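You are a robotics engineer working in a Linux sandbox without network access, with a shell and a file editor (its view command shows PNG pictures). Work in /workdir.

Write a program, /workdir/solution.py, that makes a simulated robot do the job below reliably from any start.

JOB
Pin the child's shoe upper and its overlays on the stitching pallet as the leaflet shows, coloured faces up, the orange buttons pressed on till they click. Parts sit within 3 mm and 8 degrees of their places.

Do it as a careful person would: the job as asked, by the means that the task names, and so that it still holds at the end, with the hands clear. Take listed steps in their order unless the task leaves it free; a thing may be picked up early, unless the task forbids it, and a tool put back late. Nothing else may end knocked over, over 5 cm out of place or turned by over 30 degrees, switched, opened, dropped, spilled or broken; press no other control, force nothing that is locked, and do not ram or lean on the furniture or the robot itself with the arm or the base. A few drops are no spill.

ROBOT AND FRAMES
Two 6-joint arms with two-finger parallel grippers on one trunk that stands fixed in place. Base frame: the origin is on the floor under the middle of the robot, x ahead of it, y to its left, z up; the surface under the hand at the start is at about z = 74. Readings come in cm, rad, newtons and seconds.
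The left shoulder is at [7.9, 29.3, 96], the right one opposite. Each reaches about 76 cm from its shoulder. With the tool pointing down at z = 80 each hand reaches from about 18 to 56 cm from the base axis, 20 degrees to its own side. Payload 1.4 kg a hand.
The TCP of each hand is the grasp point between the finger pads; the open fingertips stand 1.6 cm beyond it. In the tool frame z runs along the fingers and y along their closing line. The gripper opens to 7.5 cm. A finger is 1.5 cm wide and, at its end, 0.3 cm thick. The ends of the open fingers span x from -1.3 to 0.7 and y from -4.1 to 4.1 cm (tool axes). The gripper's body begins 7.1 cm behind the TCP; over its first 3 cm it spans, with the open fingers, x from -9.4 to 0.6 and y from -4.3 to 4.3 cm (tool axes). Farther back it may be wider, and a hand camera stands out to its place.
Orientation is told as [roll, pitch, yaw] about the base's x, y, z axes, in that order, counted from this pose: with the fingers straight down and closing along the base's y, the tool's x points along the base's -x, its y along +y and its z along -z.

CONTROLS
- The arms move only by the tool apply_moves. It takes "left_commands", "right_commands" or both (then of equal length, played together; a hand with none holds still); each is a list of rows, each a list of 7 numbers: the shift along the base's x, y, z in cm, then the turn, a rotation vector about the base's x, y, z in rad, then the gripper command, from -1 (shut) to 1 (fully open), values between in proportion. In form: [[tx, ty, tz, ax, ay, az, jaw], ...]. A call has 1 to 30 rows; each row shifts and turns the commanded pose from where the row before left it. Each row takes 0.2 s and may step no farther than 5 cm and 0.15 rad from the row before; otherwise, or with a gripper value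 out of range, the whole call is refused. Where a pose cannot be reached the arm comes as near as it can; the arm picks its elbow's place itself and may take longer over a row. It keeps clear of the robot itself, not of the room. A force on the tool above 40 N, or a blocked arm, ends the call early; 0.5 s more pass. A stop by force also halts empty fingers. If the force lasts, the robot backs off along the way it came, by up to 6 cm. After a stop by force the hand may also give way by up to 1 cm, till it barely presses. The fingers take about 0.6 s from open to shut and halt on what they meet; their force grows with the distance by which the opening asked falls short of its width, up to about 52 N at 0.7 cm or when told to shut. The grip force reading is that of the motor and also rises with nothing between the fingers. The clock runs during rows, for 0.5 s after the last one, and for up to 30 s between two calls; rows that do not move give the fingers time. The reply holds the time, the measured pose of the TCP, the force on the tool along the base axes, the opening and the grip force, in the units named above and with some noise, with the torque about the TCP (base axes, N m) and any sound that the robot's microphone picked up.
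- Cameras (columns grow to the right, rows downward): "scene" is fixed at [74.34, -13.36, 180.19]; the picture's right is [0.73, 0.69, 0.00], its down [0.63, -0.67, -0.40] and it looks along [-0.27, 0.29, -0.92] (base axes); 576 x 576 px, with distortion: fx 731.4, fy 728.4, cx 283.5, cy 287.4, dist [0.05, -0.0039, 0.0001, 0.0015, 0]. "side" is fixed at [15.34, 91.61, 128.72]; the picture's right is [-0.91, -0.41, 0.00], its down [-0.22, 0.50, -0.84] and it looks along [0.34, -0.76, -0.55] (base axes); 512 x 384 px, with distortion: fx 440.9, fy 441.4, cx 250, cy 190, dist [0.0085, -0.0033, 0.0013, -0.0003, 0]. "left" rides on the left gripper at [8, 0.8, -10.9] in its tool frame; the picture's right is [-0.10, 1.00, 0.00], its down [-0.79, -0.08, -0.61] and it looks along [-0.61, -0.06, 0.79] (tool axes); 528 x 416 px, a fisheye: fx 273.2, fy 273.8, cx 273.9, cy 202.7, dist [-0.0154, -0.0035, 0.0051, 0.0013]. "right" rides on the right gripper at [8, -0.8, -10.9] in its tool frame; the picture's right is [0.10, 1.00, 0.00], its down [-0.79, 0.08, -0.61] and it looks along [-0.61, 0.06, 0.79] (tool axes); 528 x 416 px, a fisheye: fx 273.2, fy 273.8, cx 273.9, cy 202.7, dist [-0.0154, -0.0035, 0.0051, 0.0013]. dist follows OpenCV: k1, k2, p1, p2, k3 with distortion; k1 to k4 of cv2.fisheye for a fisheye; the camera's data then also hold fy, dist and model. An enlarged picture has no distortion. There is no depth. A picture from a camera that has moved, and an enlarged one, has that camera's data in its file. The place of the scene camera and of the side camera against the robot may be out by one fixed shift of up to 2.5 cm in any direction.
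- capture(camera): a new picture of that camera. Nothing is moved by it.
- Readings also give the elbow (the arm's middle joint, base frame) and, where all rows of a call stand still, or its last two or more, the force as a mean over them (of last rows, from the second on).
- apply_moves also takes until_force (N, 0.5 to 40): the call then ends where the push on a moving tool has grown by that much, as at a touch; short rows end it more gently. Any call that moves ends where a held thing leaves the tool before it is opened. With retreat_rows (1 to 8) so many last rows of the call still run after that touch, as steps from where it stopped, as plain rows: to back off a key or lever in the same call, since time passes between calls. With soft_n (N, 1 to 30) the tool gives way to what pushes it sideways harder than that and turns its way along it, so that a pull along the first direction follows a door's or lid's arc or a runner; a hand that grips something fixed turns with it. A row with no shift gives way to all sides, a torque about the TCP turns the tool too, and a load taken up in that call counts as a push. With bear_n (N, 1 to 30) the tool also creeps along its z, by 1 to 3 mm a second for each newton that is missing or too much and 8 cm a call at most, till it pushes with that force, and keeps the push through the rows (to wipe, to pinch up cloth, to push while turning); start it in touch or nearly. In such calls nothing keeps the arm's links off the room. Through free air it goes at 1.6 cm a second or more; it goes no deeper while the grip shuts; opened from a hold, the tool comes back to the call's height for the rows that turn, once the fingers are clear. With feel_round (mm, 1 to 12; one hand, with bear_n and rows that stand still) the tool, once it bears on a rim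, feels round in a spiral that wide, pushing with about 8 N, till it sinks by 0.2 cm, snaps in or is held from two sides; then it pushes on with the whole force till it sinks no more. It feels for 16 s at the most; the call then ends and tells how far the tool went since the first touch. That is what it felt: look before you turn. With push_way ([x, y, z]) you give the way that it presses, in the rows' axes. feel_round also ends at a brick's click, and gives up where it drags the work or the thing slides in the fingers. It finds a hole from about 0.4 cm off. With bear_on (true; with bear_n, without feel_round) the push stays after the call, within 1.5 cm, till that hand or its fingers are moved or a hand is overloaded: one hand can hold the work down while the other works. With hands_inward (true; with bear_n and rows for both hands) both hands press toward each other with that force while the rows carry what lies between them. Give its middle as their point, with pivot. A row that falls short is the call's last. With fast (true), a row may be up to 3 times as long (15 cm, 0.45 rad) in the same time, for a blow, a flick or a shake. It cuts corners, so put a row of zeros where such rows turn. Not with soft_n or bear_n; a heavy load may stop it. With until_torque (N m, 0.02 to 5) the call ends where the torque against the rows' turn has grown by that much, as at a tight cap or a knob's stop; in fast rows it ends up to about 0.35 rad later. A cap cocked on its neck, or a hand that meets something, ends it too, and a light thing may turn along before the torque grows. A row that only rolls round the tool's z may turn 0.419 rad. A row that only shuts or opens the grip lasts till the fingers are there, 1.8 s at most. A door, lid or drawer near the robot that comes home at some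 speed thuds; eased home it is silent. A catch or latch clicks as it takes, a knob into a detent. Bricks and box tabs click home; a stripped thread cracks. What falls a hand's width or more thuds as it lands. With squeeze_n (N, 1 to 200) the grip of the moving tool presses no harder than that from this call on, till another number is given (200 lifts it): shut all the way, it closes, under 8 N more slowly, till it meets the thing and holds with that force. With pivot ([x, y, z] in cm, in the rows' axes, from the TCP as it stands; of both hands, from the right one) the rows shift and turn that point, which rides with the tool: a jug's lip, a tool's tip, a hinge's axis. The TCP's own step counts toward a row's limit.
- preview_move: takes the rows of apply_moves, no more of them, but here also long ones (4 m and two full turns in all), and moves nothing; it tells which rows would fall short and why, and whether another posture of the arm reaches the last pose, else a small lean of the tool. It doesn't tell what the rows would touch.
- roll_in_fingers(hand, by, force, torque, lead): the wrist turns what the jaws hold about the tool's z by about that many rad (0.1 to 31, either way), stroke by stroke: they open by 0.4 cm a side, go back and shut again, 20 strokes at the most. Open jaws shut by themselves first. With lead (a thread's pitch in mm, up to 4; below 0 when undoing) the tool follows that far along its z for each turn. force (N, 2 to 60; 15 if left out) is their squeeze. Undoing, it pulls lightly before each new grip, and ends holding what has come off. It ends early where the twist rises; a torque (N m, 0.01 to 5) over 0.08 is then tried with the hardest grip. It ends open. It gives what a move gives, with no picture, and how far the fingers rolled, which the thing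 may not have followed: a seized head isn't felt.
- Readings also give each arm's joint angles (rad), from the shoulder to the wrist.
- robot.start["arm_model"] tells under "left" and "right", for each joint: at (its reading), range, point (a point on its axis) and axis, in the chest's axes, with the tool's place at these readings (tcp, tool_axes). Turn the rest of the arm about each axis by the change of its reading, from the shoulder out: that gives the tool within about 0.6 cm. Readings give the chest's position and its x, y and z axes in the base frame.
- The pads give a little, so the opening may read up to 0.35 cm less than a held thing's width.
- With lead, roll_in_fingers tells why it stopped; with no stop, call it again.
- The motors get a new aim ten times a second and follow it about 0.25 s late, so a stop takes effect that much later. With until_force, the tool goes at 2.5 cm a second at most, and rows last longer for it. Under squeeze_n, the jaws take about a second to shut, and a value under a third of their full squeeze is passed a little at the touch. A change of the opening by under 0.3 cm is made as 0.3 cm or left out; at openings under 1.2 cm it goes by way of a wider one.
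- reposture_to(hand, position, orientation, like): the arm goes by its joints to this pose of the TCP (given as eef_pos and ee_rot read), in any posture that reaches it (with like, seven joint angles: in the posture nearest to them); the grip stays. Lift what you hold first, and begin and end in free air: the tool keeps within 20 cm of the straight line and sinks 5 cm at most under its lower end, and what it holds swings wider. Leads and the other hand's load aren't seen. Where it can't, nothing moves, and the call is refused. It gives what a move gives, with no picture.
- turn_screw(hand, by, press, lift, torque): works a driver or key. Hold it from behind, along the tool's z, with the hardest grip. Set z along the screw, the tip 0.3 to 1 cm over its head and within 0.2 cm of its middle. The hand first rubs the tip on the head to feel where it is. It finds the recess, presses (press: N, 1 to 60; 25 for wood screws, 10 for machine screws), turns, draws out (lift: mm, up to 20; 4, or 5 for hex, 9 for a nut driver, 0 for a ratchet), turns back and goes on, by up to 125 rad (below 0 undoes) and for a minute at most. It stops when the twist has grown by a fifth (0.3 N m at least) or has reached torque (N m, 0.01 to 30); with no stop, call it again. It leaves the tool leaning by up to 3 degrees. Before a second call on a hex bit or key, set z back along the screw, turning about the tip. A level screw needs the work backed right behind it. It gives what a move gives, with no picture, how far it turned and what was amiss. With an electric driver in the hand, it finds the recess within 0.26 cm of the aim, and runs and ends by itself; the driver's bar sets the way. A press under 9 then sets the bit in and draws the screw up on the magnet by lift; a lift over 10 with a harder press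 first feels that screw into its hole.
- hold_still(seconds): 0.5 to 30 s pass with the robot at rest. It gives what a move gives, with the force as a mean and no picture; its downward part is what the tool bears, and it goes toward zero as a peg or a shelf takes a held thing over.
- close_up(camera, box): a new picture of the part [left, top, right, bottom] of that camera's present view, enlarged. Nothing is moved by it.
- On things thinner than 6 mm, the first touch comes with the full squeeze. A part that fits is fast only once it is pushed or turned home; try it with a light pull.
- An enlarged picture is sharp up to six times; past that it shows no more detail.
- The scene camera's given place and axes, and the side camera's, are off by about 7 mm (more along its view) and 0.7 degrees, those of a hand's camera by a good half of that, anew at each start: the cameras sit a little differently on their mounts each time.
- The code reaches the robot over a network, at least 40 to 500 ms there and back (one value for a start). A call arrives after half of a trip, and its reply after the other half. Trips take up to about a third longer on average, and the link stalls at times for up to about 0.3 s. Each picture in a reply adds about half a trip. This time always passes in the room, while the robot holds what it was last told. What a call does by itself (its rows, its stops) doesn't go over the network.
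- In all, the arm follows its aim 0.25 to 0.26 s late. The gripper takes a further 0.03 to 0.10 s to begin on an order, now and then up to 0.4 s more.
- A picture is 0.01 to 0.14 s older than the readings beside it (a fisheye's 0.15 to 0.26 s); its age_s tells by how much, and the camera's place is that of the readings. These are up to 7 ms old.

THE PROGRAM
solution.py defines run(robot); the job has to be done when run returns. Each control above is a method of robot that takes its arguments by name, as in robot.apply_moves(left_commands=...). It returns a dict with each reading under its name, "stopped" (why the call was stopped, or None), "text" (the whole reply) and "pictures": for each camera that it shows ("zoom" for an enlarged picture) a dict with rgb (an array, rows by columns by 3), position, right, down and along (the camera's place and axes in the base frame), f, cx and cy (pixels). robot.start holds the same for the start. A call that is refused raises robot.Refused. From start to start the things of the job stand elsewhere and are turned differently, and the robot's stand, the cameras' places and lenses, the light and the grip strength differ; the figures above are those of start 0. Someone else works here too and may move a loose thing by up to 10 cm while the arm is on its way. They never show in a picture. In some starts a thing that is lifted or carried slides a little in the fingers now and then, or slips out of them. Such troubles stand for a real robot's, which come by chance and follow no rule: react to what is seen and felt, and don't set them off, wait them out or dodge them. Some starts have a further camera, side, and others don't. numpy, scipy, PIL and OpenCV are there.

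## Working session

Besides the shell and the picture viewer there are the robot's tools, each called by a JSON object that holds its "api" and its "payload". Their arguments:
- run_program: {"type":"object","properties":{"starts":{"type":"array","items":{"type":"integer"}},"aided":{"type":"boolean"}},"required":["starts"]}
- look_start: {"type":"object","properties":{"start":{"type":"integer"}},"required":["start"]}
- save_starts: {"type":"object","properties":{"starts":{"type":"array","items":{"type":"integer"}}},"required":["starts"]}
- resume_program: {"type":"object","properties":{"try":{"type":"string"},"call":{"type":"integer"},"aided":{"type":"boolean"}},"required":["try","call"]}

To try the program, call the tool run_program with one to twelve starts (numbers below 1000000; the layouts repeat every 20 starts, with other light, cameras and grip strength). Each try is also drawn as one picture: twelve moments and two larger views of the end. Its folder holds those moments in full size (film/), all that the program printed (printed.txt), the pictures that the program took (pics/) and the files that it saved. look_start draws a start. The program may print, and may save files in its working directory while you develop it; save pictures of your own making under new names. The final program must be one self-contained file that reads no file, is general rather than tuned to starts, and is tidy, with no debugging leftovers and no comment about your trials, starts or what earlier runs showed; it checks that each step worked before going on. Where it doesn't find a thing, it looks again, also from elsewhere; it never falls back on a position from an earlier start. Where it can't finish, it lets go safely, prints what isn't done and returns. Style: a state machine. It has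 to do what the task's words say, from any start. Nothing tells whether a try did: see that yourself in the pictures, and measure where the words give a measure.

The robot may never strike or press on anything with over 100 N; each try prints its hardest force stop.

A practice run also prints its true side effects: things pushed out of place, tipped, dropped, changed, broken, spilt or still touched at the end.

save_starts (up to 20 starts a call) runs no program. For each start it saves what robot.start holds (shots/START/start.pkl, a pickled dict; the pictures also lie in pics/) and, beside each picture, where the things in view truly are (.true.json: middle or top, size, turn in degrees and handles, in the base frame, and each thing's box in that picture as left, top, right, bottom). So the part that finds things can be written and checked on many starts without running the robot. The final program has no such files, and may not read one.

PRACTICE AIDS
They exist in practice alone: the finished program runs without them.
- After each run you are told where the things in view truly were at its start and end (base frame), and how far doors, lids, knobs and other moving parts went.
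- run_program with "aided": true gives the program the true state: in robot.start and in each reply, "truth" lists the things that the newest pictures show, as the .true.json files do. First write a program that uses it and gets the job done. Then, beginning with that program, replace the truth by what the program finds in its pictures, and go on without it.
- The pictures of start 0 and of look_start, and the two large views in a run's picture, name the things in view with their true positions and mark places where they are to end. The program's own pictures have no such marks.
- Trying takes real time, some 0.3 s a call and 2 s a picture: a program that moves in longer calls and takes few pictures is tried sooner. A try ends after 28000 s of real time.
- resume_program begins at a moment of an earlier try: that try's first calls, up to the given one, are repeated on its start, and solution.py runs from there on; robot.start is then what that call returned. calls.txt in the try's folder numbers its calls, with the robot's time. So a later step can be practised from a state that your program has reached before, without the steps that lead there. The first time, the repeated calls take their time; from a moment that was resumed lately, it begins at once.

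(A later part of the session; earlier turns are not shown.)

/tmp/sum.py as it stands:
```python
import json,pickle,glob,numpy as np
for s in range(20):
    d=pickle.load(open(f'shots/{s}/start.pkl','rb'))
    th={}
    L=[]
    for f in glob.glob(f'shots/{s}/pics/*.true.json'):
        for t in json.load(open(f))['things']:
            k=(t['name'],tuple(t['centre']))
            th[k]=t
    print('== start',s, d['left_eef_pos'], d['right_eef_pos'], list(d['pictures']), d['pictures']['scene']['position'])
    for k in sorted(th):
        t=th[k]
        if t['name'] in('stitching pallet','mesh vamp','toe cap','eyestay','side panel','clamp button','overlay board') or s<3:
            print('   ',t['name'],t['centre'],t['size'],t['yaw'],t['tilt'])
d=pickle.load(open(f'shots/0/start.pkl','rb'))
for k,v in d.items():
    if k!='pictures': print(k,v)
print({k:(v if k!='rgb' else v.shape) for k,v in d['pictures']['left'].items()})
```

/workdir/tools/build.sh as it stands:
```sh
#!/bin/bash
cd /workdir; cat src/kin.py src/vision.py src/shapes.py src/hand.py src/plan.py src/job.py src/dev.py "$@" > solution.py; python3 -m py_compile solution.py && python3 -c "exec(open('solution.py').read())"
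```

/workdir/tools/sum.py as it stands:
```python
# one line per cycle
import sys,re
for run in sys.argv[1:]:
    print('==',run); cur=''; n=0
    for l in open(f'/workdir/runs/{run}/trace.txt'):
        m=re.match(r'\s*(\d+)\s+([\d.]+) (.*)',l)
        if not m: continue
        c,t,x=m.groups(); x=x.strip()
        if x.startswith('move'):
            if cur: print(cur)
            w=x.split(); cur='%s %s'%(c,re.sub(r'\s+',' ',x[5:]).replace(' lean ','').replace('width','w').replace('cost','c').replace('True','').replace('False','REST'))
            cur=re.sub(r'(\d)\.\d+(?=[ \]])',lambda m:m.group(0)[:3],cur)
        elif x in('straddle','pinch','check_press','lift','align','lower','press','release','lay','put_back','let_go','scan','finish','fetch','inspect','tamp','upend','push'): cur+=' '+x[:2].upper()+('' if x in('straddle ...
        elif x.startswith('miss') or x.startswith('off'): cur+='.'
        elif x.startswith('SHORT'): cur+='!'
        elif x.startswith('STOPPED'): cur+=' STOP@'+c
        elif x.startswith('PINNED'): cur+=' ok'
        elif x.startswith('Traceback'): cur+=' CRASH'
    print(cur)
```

{"api": "run_program", "payload": {"starts": [240,241,242,243,244,245,246,247,248,249,250,251]}}

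```text
start 240: the program ran to its end; ended at 705 s after 515 calls; force stops 0; side effects: none; picture: runs/019_start240/film.png
truly, at the start (base frame, cm): stitching pallet middle [46.1, 23.2, 75.2], turned -90.0 degrees; mesh vamp middle [49.4, 48.4, 75.9], turned -96.0 degrees; toe cap middle [58.6, -0.8, 75.7], turned -91.0 degrees; eyestay middle [45.3, -0.6, 75.7], turned -1.0 degrees; side panel middle [51.1, 3.7, 75.7], turned 89.0 degrees; eyestay middle [40.3, -0.5, 75.7], turned -1.0 degrees; side panel middle [50.9, -5.1, 75.7], turned -91.0 degrees; clamp button middle [36.3, 49.6, 74.6], turned 86.0 degrees; clamp button middle [33.6, 0.9, 74.6], turned -170.0 degrees; clamp button middle [32.4, 6.6, 74.6], turned -66.0 degrees; thumb screw middle [38.0, -41.8, 77.3], turned -90.0 degrees; last thimble middle [38.0, -36.2, 77.3], turned -90.0 degrees; parts block middle [38.0, -39.0, 76.1], turned -90.0 degrees; overlay board middle [49.8, -0.7, 74.8], turned -91.0 degrees; last forepart middle [45.5, -59.2, 76.2], turned -86.0 degrees; last stand middle [52.5, -39.0, 75.7], turned -180.0 degrees
truly, at the end (base frame, cm): stitching pallet middle [46.2, 23.2, 75.2], turned -90.0 degrees; mesh vamp middle [46.6, 23.2, 75.2], turned -90.0 degrees; toe cap middle [40.4, 23.2, 75.5], turned -90.0 degrees; eyestay middle [49.5, 20.4, 75.5], turned 94.0 degrees; side panel middle [51.0, 29.8, 75.5], turned 98.0 degrees; eyestay middle [49.5, 26.0, 75.5], turned 86.0 degrees; side panel middle [51.0, 16.7, 75.5], turned -98.0 degrees; clamp button middle [39.0, 23.2, 76.3], turned -18.0 degrees; clamp button middle [50.8, 30.9, 76.3], turned 175.0 degrees; clamp button middle [50.8, 15.6, 76.3], turned 36.0 degrees; cleat middle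 [37.5, 68.4, 75.7], turned -90.0 degrees; thumb screw middle [38.0, -41.8, 77.3], turned -90.0 degrees; short stud middle [37.5, 73.6, 75.8], turned -90.0 degrees; short stud middle [42.5, 68.4, 75.8], turned -90.0 degrees; last forepart middle [45.5, -59.2, 76.2], turned -86.0 degrees; parts block middle [38.0, -39.0, 76.1], turned -90.0 degrees

start 241: the program ran to its end; ended at 908 s after 643 calls; force stops 0; side effects: none; picture: runs/019_start241/film.png
truly, at the start (base frame, cm): stitching pallet middle [53.6, 6.2, 75.2], turned -88.0 degrees; mesh vamp middle [49.8, 34.5, 75.9], turned -80.0 degrees; toe cap middle [60.5, -16.8, 75.7], turned -92.0 degrees; eyestay middle [47.3, -16.4, 75.7], turned -2.0 degrees; side panel middle [53.2, -12.2, 75.7], turned 88.0 degrees; eyestay middle [42.3, -16.2, 75.7], turned -2.0 degrees; side panel middle [52.9, -21.0, 75.7], turned -92.0 degrees; clamp button middle [38.1, 1.6, 74.6], turned 103.0 degrees; clamp button middle [37.8, -4.7, 74.6], turned -99.0 degrees; clamp button middle [35.9, 27.5, 74.6], turned 147.0 degrees; last heel middle [45.5, -34.0, 77.0], turned -98.0 degrees; vamp rest middle [49.3, 34.4, 74.8], turned -80.0 degrees; overlay board middle [51.8, -16.5, 74.8], turned -92.0 degrees; last thimble middle [43.0, -51.2, 77.3], turned -90.0 degrees; instep block middle [59.3, -34.1, 75.3], turned -84.0 degrees
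truly, at the end (base frame, cm): stitching pallet middle [53.6, 6.2, 75.2], turned -88.0 degrees; mesh vamp middle [54.0, 6.3, 75.2], turned -88.0 degrees; toe cap middle [47.8, 6.0, 75.5], turned -89.0 degrees; eyestay middle [57.0, 3.6, 75.5], turned -84.0 degrees; side panel middle [58.2, 13.0, 75.5], turned 100.0 degrees; eyestay middle [56.8, 9.2, 75.5], turned 87.0 degrees; side panel middle [58.6, -0.1, 75.5], turned -96.0 degrees; clamp button middle [58.5, -1.3, 76.3], turned 150.0 degrees; clamp button middle [58.0, 14.0, 76.3], turned -110.0 degrees; clamp button middle [46.4, 6.0, 76.3], turned 14.0 degrees; cleat middle [42.5, 53.4, 75.7], turned -90.0 degrees; short stud middle [42.5, 58.6, 75.8], turned -90.0 degrees; thumb screw middle [43.0, -56.8, 77.3], turned -90.0 degrees; last thimble middle [43.0, -51.2, 77.3], turned -90.0 degrees; parts block middle [43.0, -54.0, 76.1], turned -90.0 degrees; short stud middle [47.5, 53.4, 75.8], turned -90.0 degrees

start 242: the program ran to its end; ended at 1762 s after 1244 calls; force stops 0; side effects: none; picture: runs/019_start242/film.png
truly, at the start (base frame, cm): stitching pallet middle [46.5, 16.5, 75.2], turned -84.0 degrees; mesh vamp middle [51.5, 44.7, 75.9], turned -87.0 degrees; toe cap middle [61.8, -8.1, 75.7], turned -88.0 degrees; eyestay middle [48.5, -8.4, 75.7], turned 2.0 degrees; side panel middle [54.1, -3.9, 75.7], turned 92.0 degrees; eyestay middle [43.5, -8.6, 75.7], turned 2.0 degrees; side panel middle [54.4, -12.7, 75.7], turned -88.0 degrees; clamp button middle [44.4, 32.1, 74.6], turned 106.0 degrees; clamp button middle [33.3, 34.7, 74.6], turned -54.0 degrees; clamp button middle [34.9, -0.9, 74.6], turned 134.0 degrees; thumb screw middle [38.0, -46.8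, 77.3], turned -90.0 degrees; last thimble middle [38.0, -41.2, 77.3], turned -90.0 degrees; parts block middle [38.0, -44.0, 76.1], turned -90.0 degrees; last heel middle [40.5, -24.0, 77.0], turned -98.0 degrees; last stand middle [52.5, -44.0, 75.7], turned -180.0 degrees; last forepart middle [45.5, -64.2, 76.2], turned -86.0 degrees
truly, at the end (base frame, cm): stitching pallet middle [46.6, 16.5, 75.2], turned -84.0 degrees; mesh vamp middle [47.1, 16.4, 75.2], turned -84.0 degrees; toe cap middle [40.8, 15.9, 75.5], turned -84.0 degrees; eyestay middle [50.2, 14.0, 75.5], turned 100.0 degrees; side panel middle [50.8, 23.4, 75.5], turned 104.0 degrees; eyestay middle [49.6, 19.5, 75.5], turned 92.0 degrees; side panel middle [52.0, 10.5, 75.5], turned -93.0 degrees; clamp button middle [50.4, 24.5, 76.3], turned 40.0 degrees; clamp button middle [39.4, 15.7, 76.3], turned 147.0 degrees; clamp button middle [51.9, 9.3, 76.3], turned 142.0 degrees; thumb screw middle [38.0, -46.8, 77.3], turned -90.0 degrees; parts block middle [38.0, -44.0, 76.1], turned -90.0 degrees; last thimble middle [38.0, -41.2, 77.3], turned -90.0 degrees; last forepart middle [45.5, -64.2, 76.2], turned -86.0 degrees; cleat middle [47.5, 63.4, 75.7], turned -90.0 degrees; stud block middle [47.5, 66.0, 74.7], turned -90.0 degrees

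start 243: the program ran to its end; ended at 807 s after 592 calls; force stops 0; side effects: none; picture: runs/019_start243/film.png
truly, at the start (base frame, cm): stitching pallet middle [52.4, 15.6, 75.2], turned -88.0 degrees; mesh vamp middle [56.6, 44.1, 75.9], turned -105.0 degrees; toe cap middle [60.4, -7.7, 75.7], turned -89.0 degrees; eyestay middle [47.1, -7.8, 75.7], turned 1.0 degrees; side panel middle [52.8, -3.4, 75.7], turned 91.0 degrees; eyestay middle [42.1, -7.9, 75.7], turned 1.0 degrees; side panel middle [52.9, -12.2, 75.7], turned -89.0 degrees; clamp button middle [41.4, 41.8, 74.6], turned 87.0 degrees; clamp button middle [58.1, 31.3, 74.6], turned -86.0 degrees; clamp button middle [34.6, 7.2, 74.6], turned -7.0 degrees; thumb screw middle [43.0, -46.8, 77.3], turned -90.0 degrees; last thimble middle [43.0, -41.2, 77.3], turned -90.0 degrees; parts block middle [43.0, -44.0, 76.1], turned -90.0 degrees; last heel middle [45.5, -24.0, 77.0], turned -98.0 degrees; vamp rest middle [56.1, 44.2, 74.8], turned -105.0 degrees; last stand middle [57.5, -44.0, 75.7], turned -180.0 degrees
truly, at the end (base frame, cm): stitching pallet middle [52.4, 15.6, 75.2], turned -88.0 degrees; mesh vamp middle [52.9, 15.6, 75.2], turned -88.0 degrees; toe cap middle [46.6, 15.4, 75.5], turned -87.0 degrees; eyestay middle [55.6, 18.6, 75.5], turned 88.0 degrees; side panel middle [57.0, 22.3, 75.5], turned 100.0 degrees; eyestay middle [55.9, 13.0, 75.5], turned 97.0 degrees; side panel middle [57.5, 9.3, 75.5], turned -96.0 degrees; clamp button middle [56.7, 23.4, 76.3], turned 41.0 degrees; clamp button middle [57.3, 8.2, 76.3], turned -158.0 degrees; clamp button middle [45.2, 15.3, 76.3], turned -48.0 degrees; thumb screw middle [43.0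, -46.8, 77.3], turned -90.0 degrees; cleat middle [42.5, 63.4, 75.7], turned -90.0 degrees; short stud middle [42.5, 68.6, 75.8], turned -90.0 degrees; parts block middle [43.0, -44.0, 76.1], turned -90.0 degrees; last thimble middle [43.0, -41.2, 77.3], turned -90.0 degrees; short stud middle [47.5, 63.4, 75.8], turned -90.0 degrees

start 244: the program ran to its end; ended at 873 s after 546 calls; force stops 0; side effects: none; picture: runs/019_start244/film.png
truly, at the start (base frame, cm): stitching pallet middle [45.4, 12.2, 75.2], turned -92.0 degrees; mesh vamp middle [50.7, 38.4, 75.9], turned -83.0 degrees; toe cap middle [54.9, -13.0, 75.7], turned -86.0 degrees; eyestay middle [41.7, -14.0, 75.7], turned 4.0 degrees; side panel middle [47.0, -9.2, 75.7], turned 94.0 degrees; eyestay middle [36.7, -14.4, 75.7], turned 4.0 degrees; side panel middle [47.7, -18.0, 75.7], turned -86.0 degrees; clamp button middle [35.1, 32.7, 74.6], turned 22.0 degrees; clamp button middle [31.1, 27.5, 74.6], turned -60.0 degrees; clamp button middle [29.8, 8.7, 74.6], turned 81.0 degrees; last thimble middle [33.0, -46.2, 77.3], turned -90.0 degrees; thumb screw middle [33.0, -51.8, 77.3], turned -90.0 degrees; parts block middle [33.0, -49.0, 76.1], turned -90.0 degrees; last heel middle [35.5, -29.0, 77.0], turned -98.0 degrees; last stand middle [47.5, -49.0, 75.7], turned -180.0 degrees; vamp rest middle [50.2, 38.4, 74.8], turned -83.0 degrees
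truly, at the end (base frame, cm): stitching pallet middle [45.4, 12.2, 75.2], turned -92.0 degrees; mesh vamp middle [45.9, 12.2, 75.2], turned -92.0 degrees; toe cap middle [39.6, 12.3, 75.5], turned -91.0 degrees; eyestay middle [48.7, 9.3, 75.5], turned 92.0 degrees; side panel middle [50.4, 18.6, 75.5], turned 97.0 degrees; eyestay middle [48.8, 14.9, 75.5], turned 84.0 degrees; side panel middle [49.9, 5.6, 75.5], turned -100.0 degrees; clamp button middle [38.2, 12.4, 76.3], turned 4.0 degrees; clamp button middle [49.8, 4.4, 76.3], turned 163.0 degrees; clamp button middle [50.3, 19.7, 76.3], turned 122.0 degrees; thumb screw middle [33.0, -51.8, 77.3], turned -90.0 degrees; cleat middle [32.5, 58.4, 75.7], turned -90.0 degrees; short stud middle [32.5, 63.6, 75.8], turned -90.0 degrees; last thimble middle [33.0, -46.2, 77.3], turned -90.0 degrees; parts block middle [33.0, -49.0, 76.1], turned -90.0 degrees; short stud middle [37.5, 58.4, 75.8], turned -90.0 degrees

start 245: the program ran to its end; ended at 927 s after 553 calls; force stops 0; side effects: none; picture: runs/019_start245/film.png
truly, at the start (base frame, cm): stitching pallet middle [41.2, 22.9, 75.2], turned -89.0 degrees; mesh vamp middle [44.6, 47.8, 75.9], turned -95.0 degrees; toe cap middle [57.1, -2.8, 75.7], turned -85.0 degrees; eyestay middle [43.9, -4.0, 75.7], turned 5.0 degrees; side panel middle [49.2, 0.9, 75.7], turned 95.0 degrees; eyestay middle [39.0, -4.5, 75.7], turned 5.0 degrees; side panel middle [50.0, -7.9, 75.7], turned -85.0 degrees; clamp button middle [29.1, 45.8, 74.6], turned -126.0 degrees; clamp button middle [24.5, 40.6, 74.6], turned -105.0 degrees; clamp button middle [29.7, -7.1, 74.6], turned -78.0 degrees; thumb screw middle [33.0, -41.8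, 77.3], turned -90.0 degrees; last thimble middle [33.0, -36.2, 77.3], turned -90.0 degrees; parts block middle [33.0, -39.0, 76.1], turned -90.0 degrees; last stand middle [47.5, -39.0, 75.7], turned -180.0 degrees; last heel middle [35.5, -19.0, 77.0], turned -98.0 degrees; last forepart middle [40.5, -59.3, 76.2], turned -86.0 degrees
truly, at the end (base frame, cm): stitching pallet middle [41.2, 22.9, 75.2], turned -89.0 degrees; mesh vamp middle [41.7, 22.9, 75.2], turned -89.0 degrees; toe cap middle [35.4, 22.9, 75.5], turned -89.0 degrees; eyestay middle [44.6, 20.3, 75.5], turned 95.0 degrees; side panel middle [46.0, 29.6, 75.5], turned 99.0 degrees; eyestay middle [44.4, 25.8, 75.5], turned 86.0 degrees; side panel middle [46.1, 16.5, 75.5], turned -97.0 degrees; clamp button middle [46.0, 15.4, 76.3], turned 70.0 degrees; clamp button middle [45.7, 30.6, 76.3], turned -89.0 degrees; clamp button middle [34.0, 22.8, 76.3], turned -93.0 degrees; thumb screw middle [33.0, -41.8, 77.3], turned -90.0 degrees; cleat middle [32.5, 68.4, 75.7], turned -90.0 degrees; last forepart middle [40.5, -59.3, 76.2], turned -86.0 degrees; short stud middle [32.5, 73.6, 75.8], turned -90.0 degrees; parts block middle [33.0, -39.0, 76.1], turned -90.0 degrees; short stud middle [37.5, 68.4, 75.8], turned -90.0 degrees

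start 246: the program ran to its end; ended at 818 s after 551 calls; force stops 0; side effects: none; picture: runs/019_start246/film.png
truly, at the start (base frame, cm): stitching pallet middle [43.6, 10.9, 75.2], turned -89.0 degrees; mesh vamp middle [36.2, 37.6, 75.9], turned -92.0 degrees; toe cap middle [55.5, -12.7, 75.7], turned -85.0 degrees; eyestay middle [42.3, -13.8, 75.7], turned 5.0 degrees; side panel middle [47.6, -9.0, 75.7], turned 95.0 degrees; eyestay middle [37.3, -14.3, 75.7], turned 5.0 degrees; side panel middle [48.3, -17.7, 75.7], turned -85.0 degrees; clamp button middle [27.4, 19.2, 74.6], turned 126.0 degrees; clamp button middle [25.3, -5.3, 74.6], turned -2.0 degrees; clamp button middle [59.0, 7.8, 74.6], turned -18.0 degrees; last heel middle [35.5, -29.0, 77.0], turned -98.0 degrees; overlay board middle [46.8, -13.5, 74.8], turned -85.0 degrees; instep block middle [49.3, -29.1, 75.3], turned -84.0 degrees; last thimble middle [33.0, -46.2, 77.3], turned -90.0 degrees; vamp rest middle [35.7, 37.6, 74.8], turned -92.0 degrees; parts block middle [33.0, -49.0, 76.1], turned -90.0 degrees
truly, at the end (base frame, cm): stitching pallet middle [43.7, 10.8, 75.2], turned -89.0 degrees; mesh vamp middle [44.2, 10.8, 75.2], turned -89.0 degrees; toe cap middle [37.9, 10.6, 75.5], turned -89.0 degrees; eyestay middle [47.1, 8.2, 75.5], turned 96.0 degrees; side panel middle [48.4, 17.5, 75.5], turned 99.0 degrees; eyestay middle [47.0, 13.7, 75.5], turned 88.0 degrees; side panel middle [48.6, 4.3, 75.5], turned -97.0 degrees; clamp button middle [48.1, 18.6, 76.3], turned 171.0 degrees; clamp button middle [36.5, 10.7, 76.3], turned -13.0 degrees; clamp button middle [48.5, 3.3, 76.3], turned -68.0 degrees; thumb screw middle [33.0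, -51.8, 77.3], turned -90.0 degrees; last thimble middle [33.0, -46.2, 77.3], turned -90.0 degrees; cleat middle [32.5, 58.4, 75.7], turned -90.0 degrees; parts block middle [33.0, -49.0, 76.1], turned -90.0 degrees; short stud middle [32.5, 63.6, 75.8], turned -90.0 degrees; short stud middle [37.5, 58.4, 75.8], turned -90.0 degrees

start 247: the program ran to its end; ended at 1207 s after 804 calls; force stops 0; side effects: none; picture: runs/019_start247/film.png
truly, at the start (base frame, cm): stitching pallet middle [49.7, 1.8, 75.2], turned -97.0 degrees; mesh vamp middle [47.0, 30.4, 75.9], turned -64.0 degrees; toe cap middle [59.3, -22.6, 75.7], turned -86.0 degrees; eyestay middle [46.1, -23.5, 75.7], turned 4.0 degrees; side panel middle [51.5, -18.8, 75.7], turned 94.0 degrees; eyestay middle [41.2, -23.9, 75.7], turned 4.0 degrees; side panel middle [52.1, -27.5, 75.7], turned -86.0 degrees; clamp button middle [30.0, -12.2, 74.6], turned 10.0 degrees; clamp button middle [31.7, 4.3, 74.6], turned 150.0 degrees; clamp button middle [33.4, -17.6, 74.6], turned -129.0 degrees; overlay board middle [50.6, -23.2, 74.8], turned -86.0 degrees; last heel middle [40.5, -39.0, 77.0], turned -98.0 degrees; vamp rest middle [46.6, 30.2, 74.8], turned -64.0 degrees; instep block middle [54.3, -39.1, 75.3], turned -84.0 degrees; last thimble middle [38.0, -56.2, 77.3], turned -90.0 degrees; leaflet middle [74.6, 11.1, 87.3], turned -88.0 degrees
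truly, at the end (base frame, cm): stitching pallet middle [49.7, 1.8, 75.2], turned -97.0 degrees; mesh vamp middle [50.2, 1.6, 75.2], turned -97.0 degrees; toe cap middle [44.0, 2.4, 75.5], turned -97.0 degrees; eyestay middle [53.3, 4.1, 75.5], turned -101.0 degrees; side panel middle [36.9, 8.6, 74.8], turned 112.0 degrees; eyestay middle [52.6, -1.5, 75.5], turned -93.0 degrees; side panel middle [53.7, -5.3, 75.5], turned -105.0 degrees; clamp button middle [30.0, -12.2, 74.6], turned 10.0 degrees; clamp button middle [31.7, 4.3, 74.6], turned 150.0 degrees; clamp button middle [33.4, -17.6, 74.6], turned -129.0 degrees; thumb screw middle [38.0, -61.8, 77.3], turned -90.0 degrees; last thimble middle [38.0, -56.2, 77.3], turned -90.0 degrees; short stud middle [37.5, 53.6, 75.8], turned -90.0 degrees; cleat middle [37.5, 48.4, 75.7], turned -90.0 degrees; parts block middle [38.0, -59.0, 76.1], turned -90.0 degrees; cleat middle [42.5, 53.6, 75.7], turned -90.0 degrees
bring was stopped: stopped in row 6 (left hand): the held thing left the tool; the commanded pose is now the measured one
Not done: the side panel is not pinned.
Not done: the button is not pinned.
Not done: the button is not pinned.
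Not done: the button is not pinned.

start 248: the program ran to its end; ended at 827 s after 541 calls; force stops 0; side effects: none; picture: runs/019_start248/film.png
truly, at the start (base frame, cm): stitching pallet middle [48.7, 20.6, 75.2], turned -89.0 degrees; mesh vamp middle [38.6, 49.2, 75.9], turned -106.0 degrees; toe cap middle [58.2, -2.0, 75.7], turned -90.0 degrees; eyestay middle [45.0, -2.0, 75.7], turned 0.0 degrees; side panel middle [50.7, 2.4, 75.7], turned 90.0 degrees; eyestay middle [40.0, -2.0, 75.7], turned 0.0 degrees; side panel middle [50.7, -6.4, 75.7], turned -90.0 degrees; clamp button middle [57.9, 42.6, 74.6], turned -1.0 degrees; clamp button middle [32.4, 33.8, 74.6], turned 124.0 degrees; clamp button middle [54.0, 39.8, 74.6], turned 71.0 degrees; thumb screw middle [38.0, -41.8, 77.3], turned -90.0 degrees; last thimble middle [38.0, -36.2, 77.3], turned -90.0 degrees; parts block middle [38.0, -39.0, 76.1], turned -90.0 degrees; last forepart middle [45.5, -59.3, 76.2], turned -86.0 degrees; last stand middle [52.5, -39.0, 75.7], turned -180.0 degrees; last heel middle [40.5, -19.0, 77.0], turned -98.0 degrees
truly, at the end (base frame, cm): stitching pallet middle [48.7, 20.6, 75.2], turned -89.0 degrees; mesh vamp middle [49.2, 20.6, 75.2], turned -89.0 degrees; toe cap middle [42.9, 20.4, 75.5], turned -88.0 degrees; eyestay middle [52.0, 17.9, 75.5], turned 96.0 degrees; side panel middle [53.3, 27.3, 75.5], turned 100.0 degrees; eyestay middle [51.9, 23.5, 75.5], turned 87.0 degrees; side panel middle [53.7, 14.2, 75.5], turned -96.0 degrees; clamp button middle [53.5, 13.1, 76.3], turned -67.0 degrees; clamp button middle [41.5, 20.4, 76.3], turned 112.0 degrees; clamp button middle [53.1, 28.3, 76.3], turned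 25.0 degrees; thumb screw middle [38.0, -41.8, 77.3], turned -90.0 degrees; cleat middle [37.5, 68.4, 75.7], turned -90.0 degrees; vamp rest middle [38.1, 49.4, 74.8], turned -106.0 degrees; short stud middle [37.5, 73.6, 75.8], turned -90.0 degrees; parts block middle [38.0, -39.0, 76.1], turned -90.0 degrees; last thimble middle [38.0, -36.2, 77.3], turned -90.0 degrees

start 249: the program ran to its end; ended at 743 s after 559 calls; force stops 0; side effects: none; picture: runs/019_start249/film.png
truly, at the start (base frame, cm): stitching pallet middle [44.0, 6.0, 75.2], turned -89.0 degrees; mesh vamp middle [41.2, 31.0, 75.9], turned -83.0 degrees; toe cap middle [49.4, -19.1, 75.7], turned -87.0 degrees; eyestay middle [36.1, -19.7, 75.7], turned 3.0 degrees; side panel middle [41.6, -15.1, 75.7], turned 93.0 degrees; eyestay middle [31.1, -19.9, 75.7], turned 3.0 degrees; side panel middle [42.0, -23.9, 75.7], turned -87.0 degrees; clamp button middle [55.7, 21.4, 74.6], turned -13.0 degrees; clamp button middle [26.8, 21.8, 74.6], turned -107.0 degrees; clamp button middle [28.7, -4.7, 74.6], turned -115.0 degrees; overlay board middle [40.6, -19.5, 74.8], turned -87.0 degrees; last heel middle [35.5, -34.0, 77.0], turned -98.0 degrees; instep block middle [49.3, -34.1, 75.3], turned -84.0 degrees; vamp rest middle [40.7, 31.0, 74.8], turned -83.0 degrees; last thimble middle [33.0, -51.2, 77.3], turned -90.0 degrees; parts block middle [33.0, -54.0, 76.1], turned -90.0 degrees
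truly, at the end (base frame, cm): stitching pallet middle [44.0, 6.0, 75.2], turned -89.0 degrees; mesh vamp middle [44.5, 6.1, 75.2], turned -89.0 degrees; toe cap middle [38.2, 6.0, 75.5], turned -89.0 degrees; eyestay middle [47.4, 3.2, 75.5], turned -85.0 degrees; side panel middle [48.7, 12.7, 75.5], turned 99.0 degrees; eyestay middle [47.3, 8.9, 75.5], turned 86.0 degrees; side panel middle [48.9, -0.4, 75.5], turned -98.0 degrees; clamp button middle [48.5, 13.7, 76.3], turned -52.0 degrees; clamp button middle [36.8, 5.9, 76.3], turned 119.0 degrees; clamp button middle [48.7, -1.6, 76.3], turned -160.0 degrees; thumb screw middle [33.0, -56.8, 77.3], turned -90.0 degrees; last thimble middle [33.0, -51.2, 77.3], turned -90.0 degrees; cleat middle [32.5, 53.4, 75.7], turned -90.0 degrees; parts block middle [33.0, -54.0, 76.1], turned -90.0 degrees; short stud middle [37.5, 53.4, 75.8], turned -90.0 degrees; last heel middle [35.5, -34.0, 77.0], turned -98.0 degrees

start 250: the program ran to its end; ended at 879 s after 647 calls; force stops 0; side effects: none; picture: runs/019_start250/film.png
truly, at the start (base frame, cm): stitching pallet middle [45.8, 11.0, 75.2], turned -90.0 degrees; mesh vamp middle [47.3, 40.5, 75.9], turned -95.0 degrees; toe cap middle [61.6, -11.4, 75.7], turned -84.0 degrees; eyestay middle [48.4, -12.7, 75.7], turned 6.0 degrees; side panel middle [53.6, -7.7, 75.7], turned 96.0 degrees; eyestay middle [43.4, -13.2, 75.7], turned 6.0 degrees; side panel middle [54.5, -16.5, 75.7], turned -84.0 degrees; clamp button middle [35.3, 26.5, 74.6], turned 23.0 degrees; clamp button middle [33.1, 36.7, 74.6], turned -45.0 degrees; clamp button middle [32.7, -16.0, 74.6], turned -56.0 degrees; last thimble middle [38.0,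 -46.2, 77.3], turned -90.0 degrees; thumb screw middle [38.0, -51.8, 77.3], turned -90.0 degrees; parts block middle [38.0, -49.0, 76.1], turned -90.0 degrees; last heel middle [40.5, -29.0, 77.0], turned -98.0 degrees; last stand middle [52.5, -49.0, 75.7], turned -180.0 degrees; vamp rest middle [46.8, 40.6, 74.8], turned -95.0 degrees
truly, at the end (base frame, cm): stitching pallet middle [45.8, 11.0, 75.2], turned -90.0 degrees; mesh vamp middle [46.3, 11.0, 75.2], turned -91.0 degrees; toe cap middle [40.0, 11.1, 75.5], turned -91.0 degrees; eyestay middle [49.0, 8.2, 75.5], turned -86.0 degrees; side panel middle [50.7, 17.6, 75.5], turned 97.0 degrees; eyestay middle [49.2, 13.8, 75.5], turned 86.0 degrees; side panel middle [50.6, 4.5, 75.5], turned -98.0 degrees; clamp button middle [50.5, 18.6, 76.3], turned 27.0 degrees; clamp button middle [38.6, 11.1, 76.3], turned 151.0 degrees; clamp button middle [50.4, 3.3, 76.3], turned -41.0 degrees; thumb screw middle [38.0, -51.8, 77.3], turned -90.0 degrees; cleat middle [37.5, 58.4, 75.7], turned -90.0 degrees; last thimble middle [38.0, -46.2, 77.3], turned -90.0 degrees; parts block middle [38.0, -49.0, 76.1], turned -90.0 degrees; short stud middle [37.5, 63.6, 75.8], turned -90.0 degrees; short stud middle [42.5, 58.4, 75.8], turned -90.0 degrees

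start 251: the program ran to its end; ended at 949 s after 682 calls; force stops 0; side effects: none; picture: runs/019_start251/film.png
truly, at the start (base frame, cm): stitching pallet middle [58.6, 22.7, 75.2], turned 179.0 degrees; mesh vamp middle [54.5, 47.9, 75.9], turned -88.0 degrees; toe cap middle [57.3, -2.3, 75.7], turned -90.0 degrees; eyestay middle [44.1, -2.4, 75.7], turned 0.0 degrees; side panel middle [49.8, 2.1, 75.7], turned 90.0 degrees; eyestay middle [39.1, -2.4, 75.7], turned 0.0 degrees; side panel middle [49.8, -6.7, 75.7], turned -90.0 degrees; clamp button middle [39.3, 38.7, 74.6], turned 0.0 degrees; clamp button middle [40.6, 22.4, 74.6], turned 178.0 degrees; clamp button middle [38.0, 11.0, 74.6], turned -11.0 degrees; thumb screw middle [43.0, -41.8, 77.3], turned -90.0 degrees; last thimble middle [43.0, -36.2, 77.3], turned -90.0 degrees; parts block middle [43.0, -39.0, 76.1], turned -90.0 degrees; overlay board middle [48.6, -2.3, 74.8], turned -90.0 degrees; last heel middle [45.5, -19.0, 77.0], turned -98.0 degrees; last forepart middle [50.5, -59.2, 76.2], turned -86.0 degrees
truly, at the end (base frame, cm): stitching pallet middle [58.6, 22.7, 75.2], turned 179.0 degrees; mesh vamp middle [58.5, 22.2, 75.2], turned 179.0 degrees; toe cap middle [58.7, 28.5, 75.5], turned 179.0 degrees; eyestay middle [55.7, 19.4, 75.5], turned 3.0 degrees; side panel middle [51.9, 18.1, 75.5], turned 171.0 degrees; eyestay middle [61.3, 19.3, 75.5], turned 175.0 degrees; side panel middle [65.1, 17.7, 75.5], turned 7.0 degrees; clamp button middle [50.9, 18.2, 76.3], turned -47.0 degrees; clamp button middle [58.8, 29.9, 76.3], turned -107.0 degrees; clamp button middle [66.2, 17.9, 76.3], turned 63.0 degrees; thumb screw middle [43.0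, -41.8, 77.3], turned -90.0 degrees; cleat middle [42.5, 68.4, 75.7], turned -90.0 degrees; parts block middle [43.0, -39.0, 76.1], turned -90.0 degrees; last thimble middle [43.0, -36.2, 77.3], turned -90.0 degrees; short stud middle [42.5, 73.6, 75.8], turned -90.0 degrees
bring was stopped: stopped in row 6 (left hand): the held thing left the tool; the commanded pose is now the measured one
bring was stopped: stopped in row 11 (left hand): the held thing left the tool; the commanded pose is now the measured one
```

View /workdir/runs/019_start247/film.png

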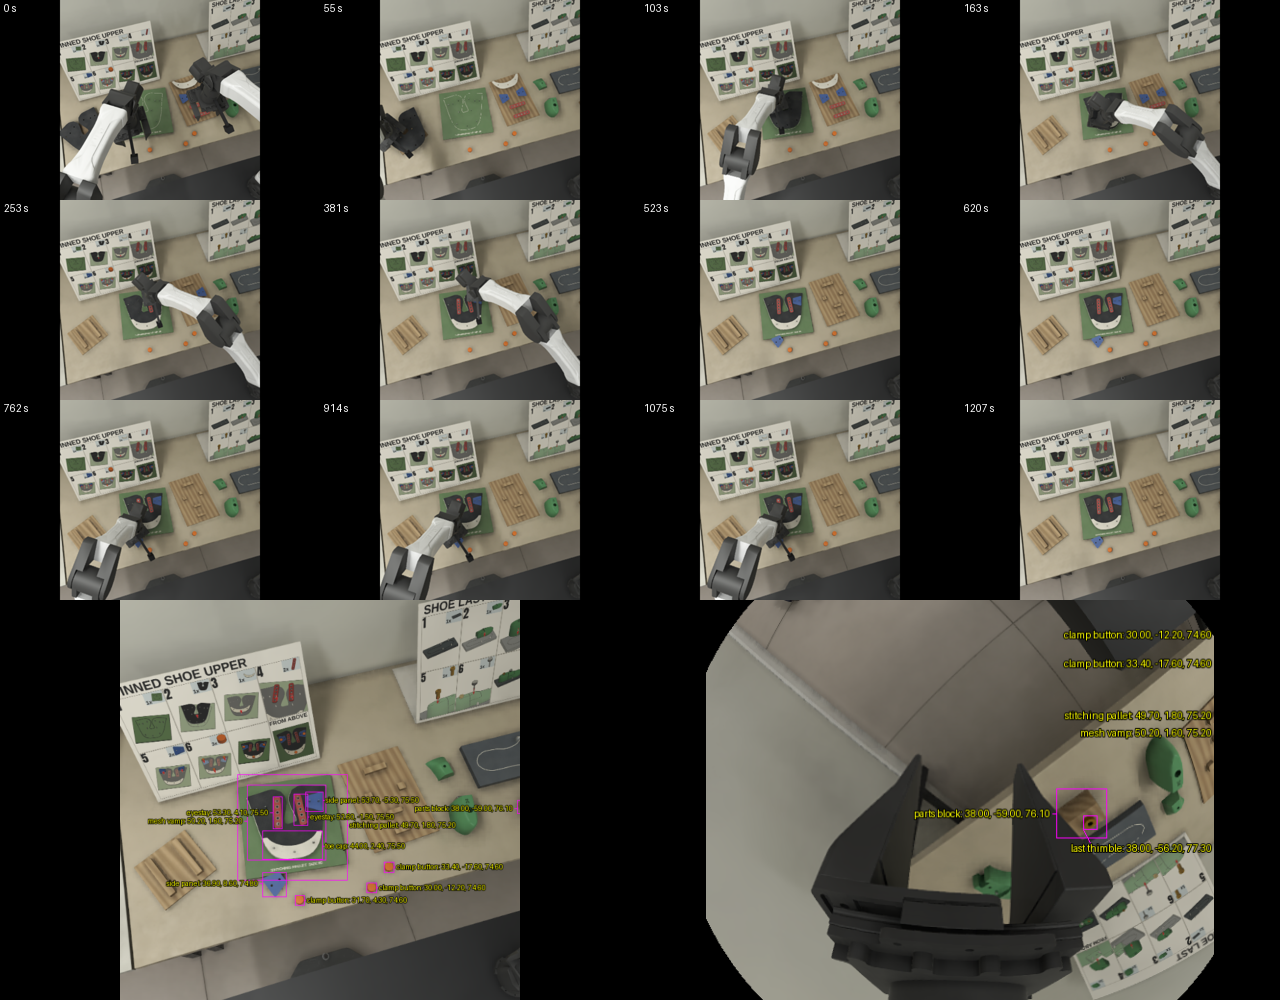

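```bash
cd /workdir; cp -r src src_bak8; cp solution.py final_019.py; cat tools/res.py; ls runs/019_start247 runs/019_start247/pics | head -30; ls runs/019_start247/pics | wc -l; grep -n "left the tool" runs/019_start247/calls.txt | cut -c1-200; sed -n 1,3p runs/019_start247/calls.txt | cut -c1-250
```

```text
# res.py RUN call [until-substring] [most]: builds solution.py to resume at the state that began at that call
import sys,pickle,base64,os
states=pickle.load(open(f'/workdir/runs/{sys.argv[1]}/states.pkl','rb'))
n0,name,blob=[s for s in states if s[0]==int(sys.argv[2])][-1]
until=sys.argv[3] if len(sys.argv)>3 else None
open('/tmp/res.py','w').write(f'\nDEV["resume"]=({n0},{name!r},{base64.b64encode(blob)!r})\nDEV["most"]={sys.argv[4] if len(sys.argv)>4 else 400}\n'+(f'DEV["until"]=lambda l: {until!r} in l\n' if until else ''))
os.system('/workdir/tools/build.sh /tmp/res.py '+os.environ.get('X','')); print(n0,name)
runs/019_start247:
calls.txt
film
film.png
pics
printed.txt
solution.py

runs/019_start247/pics:
000_left.json
000_left.png
000_right.json
000_right.png
000_scene.json
000_scene.png
000_side.json
000_side.png
007_scene.json
007_scene.png
008_zoom.json
008_zoom.png
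009_zoom.json
009_zoom.png
013_right.json
013_right.png
014_zoom.json
014_zoom.png
015_right.json
015_right.png
016_zoom.json
522
1 5.0 s apply_moves
2 6.2 s hold_still
3 10.6 s apply_moves
```

```bash
cd /workdir; tools/build.sh; wc -l solution.py
```

```text
1820 solution.py
```

{"api": "run_program", "payload": {"starts": [247,242]}}

```text
start 247: the program ran to its end; ended at 869 s after 558 calls; force stops 0; side effects: none; picture: runs/020_start247/film.png
truly, at the start (base frame, cm): stitching pallet middle [49.7, 1.8, 75.2], turned -97.0 degrees; mesh vamp middle [47.0, 30.4, 75.9], turned -64.0 degrees; toe cap middle [59.3, -22.6, 75.7], turned -86.0 degrees; eyestay middle [46.1, -23.5, 75.7], turned 4.0 degrees; side panel middle [51.5, -18.8, 75.7], turned 94.0 degrees; eyestay middle [41.2, -23.9, 75.7], turned 4.0 degrees; side panel middle [52.1, -27.5, 75.7], turned -86.0 degrees; clamp button middle [30.0, -12.2, 74.6], turned 10.0 degrees; clamp button middle [31.7, 4.3, 74.6], turned 150.0 degrees; clamp button middle [33.4, -17.6, 74.6], turned -129.0 degrees; overlay board middle [50.6, -23.2, 74.8], turned -86.0 degrees; last heel middle [40.5, -39.0, 77.0], turned -98.0 degrees; vamp rest middle [46.6, 30.2, 74.8], turned -64.0 degrees; instep block middle [54.3, -39.1, 75.3], turned -84.0 degrees; last thimble middle [38.0, -56.2, 77.3], turned -90.0 degrees; leaflet middle [74.6, 11.1, 87.3], turned -88.0 degrees
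truly, at the end (base frame, cm): stitching pallet middle [49.7, 1.8, 75.2], turned -97.0 degrees; mesh vamp middle [50.3, 1.8, 75.2], turned -97.0 degrees; toe cap middle [44.0, 2.5, 75.5], turned -97.0 degrees; eyestay middle [53.3, 4.2, 75.5], turned -101.0 degrees; side panel middle [55.3, 7.8, 75.5], turned 91.0 degrees; eyestay middle [52.6, -1.4, 75.5], turned -92.0 degrees; side panel middle [53.7, -5.3, 75.5], turned -105.0 degrees; clamp button middle [55.2, 8.8, 76.3], turned 20.0 degrees; clamp button middle [42.6, 2.6, 76.3], turned 128.0 degrees; clamp button middle [53.4, -6.3, 76.3], turned -180.0 degrees; thumb screw middle [38.0, -61.8, 77.3], turned -90.0 degrees; last thimble middle [38.0, -56.2, 77.3], turned -90.0 degrees; cleat middle [37.5, 48.4, 75.7], turned -90.0 degrees; parts block middle [38.0, -59.0, 76.1], turned -90.0 degrees; short stud middle [42.5, 48.4, 75.8], turned -90.0 degrees; last heel middle [40.5, -39.0, 77.0], turned -98.0 degrees

start 242: the program ran to its end; ended at 1404 s after 989 calls; force stops 0; side effects: none; picture: runs/020_start242/film.png
truly, at the start (base frame, cm): stitching pallet middle [46.5, 16.5, 75.2], turned -84.0 degrees; mesh vamp middle [51.5, 44.7, 75.9], turned -87.0 degrees; toe cap middle [61.8, -8.1, 75.7], turned -88.0 degrees; eyestay middle [48.5, -8.4, 75.7], turned 2.0 degrees; side panel middle [54.1, -3.9, 75.7], turned 92.0 degrees; eyestay middle [43.5, -8.6, 75.7], turned 2.0 degrees; side panel middle [54.4, -12.7, 75.7], turned -88.0 degrees; clamp button middle [44.4, 32.1, 74.6], turned 106.0 degrees; clamp button middle [33.3, 34.7, 74.6], turned -54.0 degrees; clamp button middle [34.9, -0.9, 74.6], turned 134.0 degrees; thumb screw middle [38.0, -46.8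, 77.3], turned -90.0 degrees; last thimble middle [38.0, -41.2, 77.3], turned -90.0 degrees; parts block middle [38.0, -44.0, 76.1], turned -90.0 degrees; last heel middle [40.5, -24.0, 77.0], turned -98.0 degrees; last stand middle [52.5, -44.0, 75.7], turned -180.0 degrees; last forepart middle [45.5, -64.2, 76.2], turned -86.0 degrees
truly, at the end (base frame, cm): stitching pallet middle [46.6, 16.5, 75.2], turned -84.0 degrees; mesh vamp middle [47.0, 16.5, 75.2], turned -84.0 degrees; toe cap middle [40.8, 15.8, 75.5], turned -84.0 degrees; eyestay middle [50.2, 14.1, 75.5], turned 99.0 degrees; side panel middle [50.7, 23.5, 75.5], turned 104.0 degrees; eyestay middle [49.6, 19.5, 75.5], turned 92.0 degrees; side panel middle [52.0, 10.4, 75.5], turned -92.0 degrees; clamp button middle [50.4, 24.5, 76.3], turned 39.0 degrees; clamp button middle [39.4, 15.7, 76.3], turned 147.0 degrees; clamp button middle [51.9, 9.3, 76.3], turned 128.0 degrees; thumb screw middle [38.0, -46.8, 77.3], turned -90.0 degrees; last thimble middle [38.0, -41.2, 77.3], turned -90.0 degrees; parts block middle [38.0, -44.0, 76.1], turned -90.0 degrees; last forepart middle [45.5, -64.2, 76.2], turned -86.0 degrees; cleat middle [47.5, 63.4, 75.7], turned -90.0 degrees; stud block middle [47.5, 66.0, 74.7], turned -90.0 degrees
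```

```bash
cd /workdir; ls runs/019_start247/pics | grep scene.png | tr '\n' ' '; echo; python3 tools/sum.py 020_start247 020_start242 | cut -c1-170; grep -n " survey$" runs/020_start247/trace.txt | awk '{print $1,$2,$3}' | tr '\n' ';'
```

```text
000_scene.png 007_scene.png 099_scene.png 151_scene.png 206_scene.png 260_scene.png 309_scene.png 348_scene.png 385_scene.png 457_scene.png 532_scene.png 604_scene.png 674_scene.png 744_scene.png 792_scene.png 819_scene.png 
== 020_start247
23 vamp left20 w 6.7 c 2.1 [45.7 30.7] -> [48.7 2.2]  ST. PI LI AL... LO.. RE ok
78 toe cap right28 w 3.2 c 5.4 [ 56.9 -22.2] -> [41.6 3.0]  ST. PI LI AL.. LO.. RE ok
127 eyestay right28 w 1.8 c 4.3 [ 40.1 -23.5] -> [51.7 -0.9]  ST. PI LI AL... LO.. RE ok
175 eyestay right36 w 1.8 c 9.4 [ 45.1 -23.1] -> [52.4 4.6]  ST. PI LI AL... LO.. RE ok
233 side panel right28 w 4.2 c 3.7 [ 51.1 -27.1] -> [52.8 -4.8]  ST. PI LI AL... LO.. RE ok
281 side panel right20 w 4.2 c 11.1 [ 51. -18.6] -> [30.4 -1.7] REST ST. PI LI LAY LET
319 side panel left20 w 4.2 c 3.1 [30.5 -1.9] -> [54.3 8.2]  ST. PI LI AL... LO.. RE ok
373 button left10 w 2.0 c 1.7 [30.6 4.7] -> [41.6 3.0]  ST. PI LI AL... LO.. PRE RE ok
434 button left20 w 2.0 c 3.0 [ 28.9 -11.7] -> [54.3 9.3 ]  ST. PI LI AL... LO.. PRE RE ok
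500 button right20 w 2.0 c 3.1 [ 32.4 -17.1] -> [52.5 -5.9]  ST. PI LI AL... LO.. PRE RE ok FIN
== 020_start242
24 vamp left10 w 6.8 c 1.6 [50.9 44.9] -> [46.2 16.2]  ST. PI LI AL... LO.. RE ok
89 toe cap right36 w 3.1 c 13.2 [60.4 -7.5] -> [39.0 15.4]  ST.. PI LI AL... LO.. AL.... LO.. AL.. LO.. RE ok
226 eyestay left20 w 1.8 c 2.8 [43.7 -8.0] -> [49.2 19.4]  ST.. PI LI AL... LO.. RE ok
289 eyestay left28 w 1.8 c 6.3 [48.7 -7.9] -> [49.8 13.8]  ST.. PI LI AL... LO.. RE ok
353 side panel left28 w 4.2 c 6.2 [54.3 -3.3] -> [50.3 23.3]  ST.. PI LI AL... LO.. RE ok
415 side panel right20 w 4.2 c 10.1 [ 54.3 -12.1] -> [33.0 -7.2] REST ST. PI LI LAY LET
461 side panel left20 w 4.2 c 2.1 [32.8 -5.8] -> [51.7 10.2]  ST. PI LI AL... LO.. RE ok
522 button left10 w 2.0 c 1.6 [32.8 33.9] -> [39.0 15.4]  ST... PI LI AL... LO.. PRE RE ok
624 button left10 w 2.0 c 1.6 [43.8 31.7] -> [50.0 24.3]  ST. PI LI AL.... LO.. PRE RE ok
714 button left20 w 2.0 c 2.5 [34.6 -0.6] -> [51.7 9.1]  ST. PI LI AL.. LO.. AL.... LO.. AL.. LO.. AL.... LO.. PRE RE ok FIN
2: 0 0.0;55: 73 120.9;95:120 191.8 survey;140:169 264.9 survey;185:226 353.1 survey;232:276 427.1 survey;255:314 495.9 survey;299:366 570.1 survey;352:428 666.5 survey;404:495 769.2 survey;
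```

```bash
cd /workdir; ls runs/019_start247/pics | grep png | awk -F_ '$1+0>=383 && $1+0<=470' | tr '\n' ' '; echo; sed -n '350,400p' runs/019_start247/calls.txt | tr '\n' ';'; cat tools/mont.py | head -20
```

```text
385_scene.png 386_zoom.png 387_zoom.png 391_left.png 392_zoom.png 395_left.png 396_zoom.png 399_left.png 400_zoom.png 410_left.png 411_zoom.png 420_left.png 421_zoom.png 431_left.png 432_zoom.png 442_left.png 443_zoom.png 457_scene.png 458_zoom.png 459_zoom.png 462_left.png 463_zoom.png 466_left.png 467_zoom.png 470_left.png 
350 534.0 s hold_still;351 534.2 s capture;352 534.9 s close_up;353 538.6 s apply_moves;354 539.8 s hold_still;355 540.1 s capture;356 540.7 s close_up;357 543.1 s apply_moves;358 544.3 s hold_still;359 544.6 s capture;360 545.0 s close_up;361 547.3 s apply_moves;362 548.6 s hold_still;363 549.9 s apply_moves;364 551.1 s hold_still;365 552.7 s apply_moves;366 553.9 s hold_still;367 556.0 s apply_moves;368 557.3 s hold_still;369 557.5 s capture;370 558.0 s close_up;371 560.3 s apply_moves;372 561.6 s hold_still;373 563.0 s apply_moves;374 564.2 s hold_still;375 565.8 s apply_moves;376 567.0 s hold_still;377 569.2 s apply_moves;378 570.4 s hold_still;379 570.7 s capture;380 571.1 s close_up;381 573.5 s apply_moves;382 574.8 s hold_still;383 576.1 s apply_moves;384 577.4 s hold_still;385 578.9 s apply_moves;386 580.1 s hold_still;387 582.3 s apply_moves;388 583.5 s hold_still;389 583.7 s capture;390 584.1 s close_up;391 586.5 s apply_moves;392 587.7 s hold_still;393 589.1 s apply_moves;394 590.3 s hold_still;395 591.5 s hold_still;396 593.1 s apply_moves;397 594.3 s hold_still;398 596.4 s apply_moves;399 597.7 s hold_still;400 597.9 s capture;import sys,cv2,numpy as np
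def mont(files,out,cols=2,scale=1.0,label=True):
    ims=[cv2.imread(f) if isinstance(f,str) else f for f in files]
    ims=[cv2.resize(i,None,fx=scale,fy=scale,interpolation=cv2.INTER_CUBIC if scale>1 else cv2.INTER_AREA) for i in ims]
    h=max(i.shape[0] for i in ims);w=max(i.shape[1] for i in ims)
    rows=(len(ims)+cols-1)//cols
    M=np.zeros((rows*h,cols*w,3),np.uint8)
    for k,i in enumerate(ims):
        r,c=divmod(k,cols);M[r*h:r*h+i.shape[0],c*w:c*w+i.shape[1]]=i
        if label and isinstance(files[k],str): cv2.putText(M,'/'.join(files[k].split('/')[-3:]).replace('/pics','').replace('.png',''),(c*w+3,r*h+12),0,0.4,(0,255,255),1)
    cv2.imwrite(out,M)
if __name__=='__main__':
    mont(sys.argv[4:],sys.argv[1],int(sys.argv[2]),float(sys.argv[3]))
```

```bash
cd /workdir; python3 - <<'E'
L=[l.split() for l in open('runs/019_start247/calls.txt')]
for i in range(len(L)-2):
    if L[i][3]=='capture' and L[i+1][3]=='close_up' and L[i+2][3]=='close_up' and int(L[i][0])>280: print(L[i][:2],end=' ')
E
echo; cat runs/019_start247/pics/348_scene.json | head -c 600; echo; ls runs/019_start247/pics | grep png | awk -F_ '$1+0>=325 && $1+0<=386' | tr '\n' ' '; p=runs/019_start247/pics; python3 tools/mont.py /tmp/m.png 4 0.7 $p/349_zoom.png $p/350_zoom.png $p/354_left.png $p/355_zoom.png $p/387_zoom.png $p/395_left.png $p/396_zoom.png $p/400_zoom.png $p/410_left.png $p/411_zoom.png $p/443_zoom.png $p/459_zoom.png 2>&1 | tail -2
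```

```text
['310', '471.7'] ['345', '523.2'] ['414', '619.8'] ['487', '722.2'] ['557', '823.8'] ['625', '921.3'] ['694', '1020.2'] ['741', '1096.1'] ['768', '1145.1'] 
{"position": [13.9, 5.38, 171.89], "right": [-0.2706, -0.9627, 0.0], "down": [-0.8866, 0.2492, -0.3897], "along": [0.3752, -0.1055, -0.9209], "f": 608.1, "cx": 283.5, "cy": 287.4, "fy": 605.7, "dist": [0.05, -0.0039, 0.0001, 0.0015, 0], "model": "radial", "age_s": 0.094}
327_right.png 328_zoom.png 331_right.png 332_zoom.png 348_scene.png 349_zoom.png 350_zoom.png 353_left.png 354_zoom.png 357_left.png 358_zoom.png 364_left.png 365_zoom.png 370_left.png 371_zoom.png 385_scene.png 386_zoom.png cv2.error: OpenCV(4.12.0) /io/opencv/modules/imgproc/src/resize.cpp:4208: error: (-215:Assertion failed) !ssize.empty() in function 'resize'
```

```bash
cd /workdir; p=runs/019_start247/pics; python3 tools/mont.py /tmp/m.png 4 0.7 $p/386_zoom.png $p/387_zoom.png $p/391_left.png $p/392_zoom.png $p/395_left.png $p/396_zoom.png $p/400_zoom.png $p/410_left.png $p/411_zoom.png $p/421_zoom.png $p/443_zoom.png $p/459_zoom.png 2>&1 | tail -2; sed -n '305,347p' runs/019_start247/calls.txt | awk '{printf "%s %s;",$1,substr($4,1,2)}'
```

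```text
305 ho;306 ho;307 ap;308 ap;309 ho;310 ca;311 cl;312 cl;313 ap;314 ho;315 ca;316 cl;317 ap;318 ho;319 ca;320 cl;321 ap;322 ho;323 ap;324 ho;325 ap;326 ca;327 cl;328 ap;329 ho;330 ho;331 ca;332 cl;333 ap;334 ap;335 ho;336 ho;337 ap;338 ho;339 ap;340 ap;341 ho;342 ho;343 ap;344 ho;345 ca;346 cl;347 cl;
```

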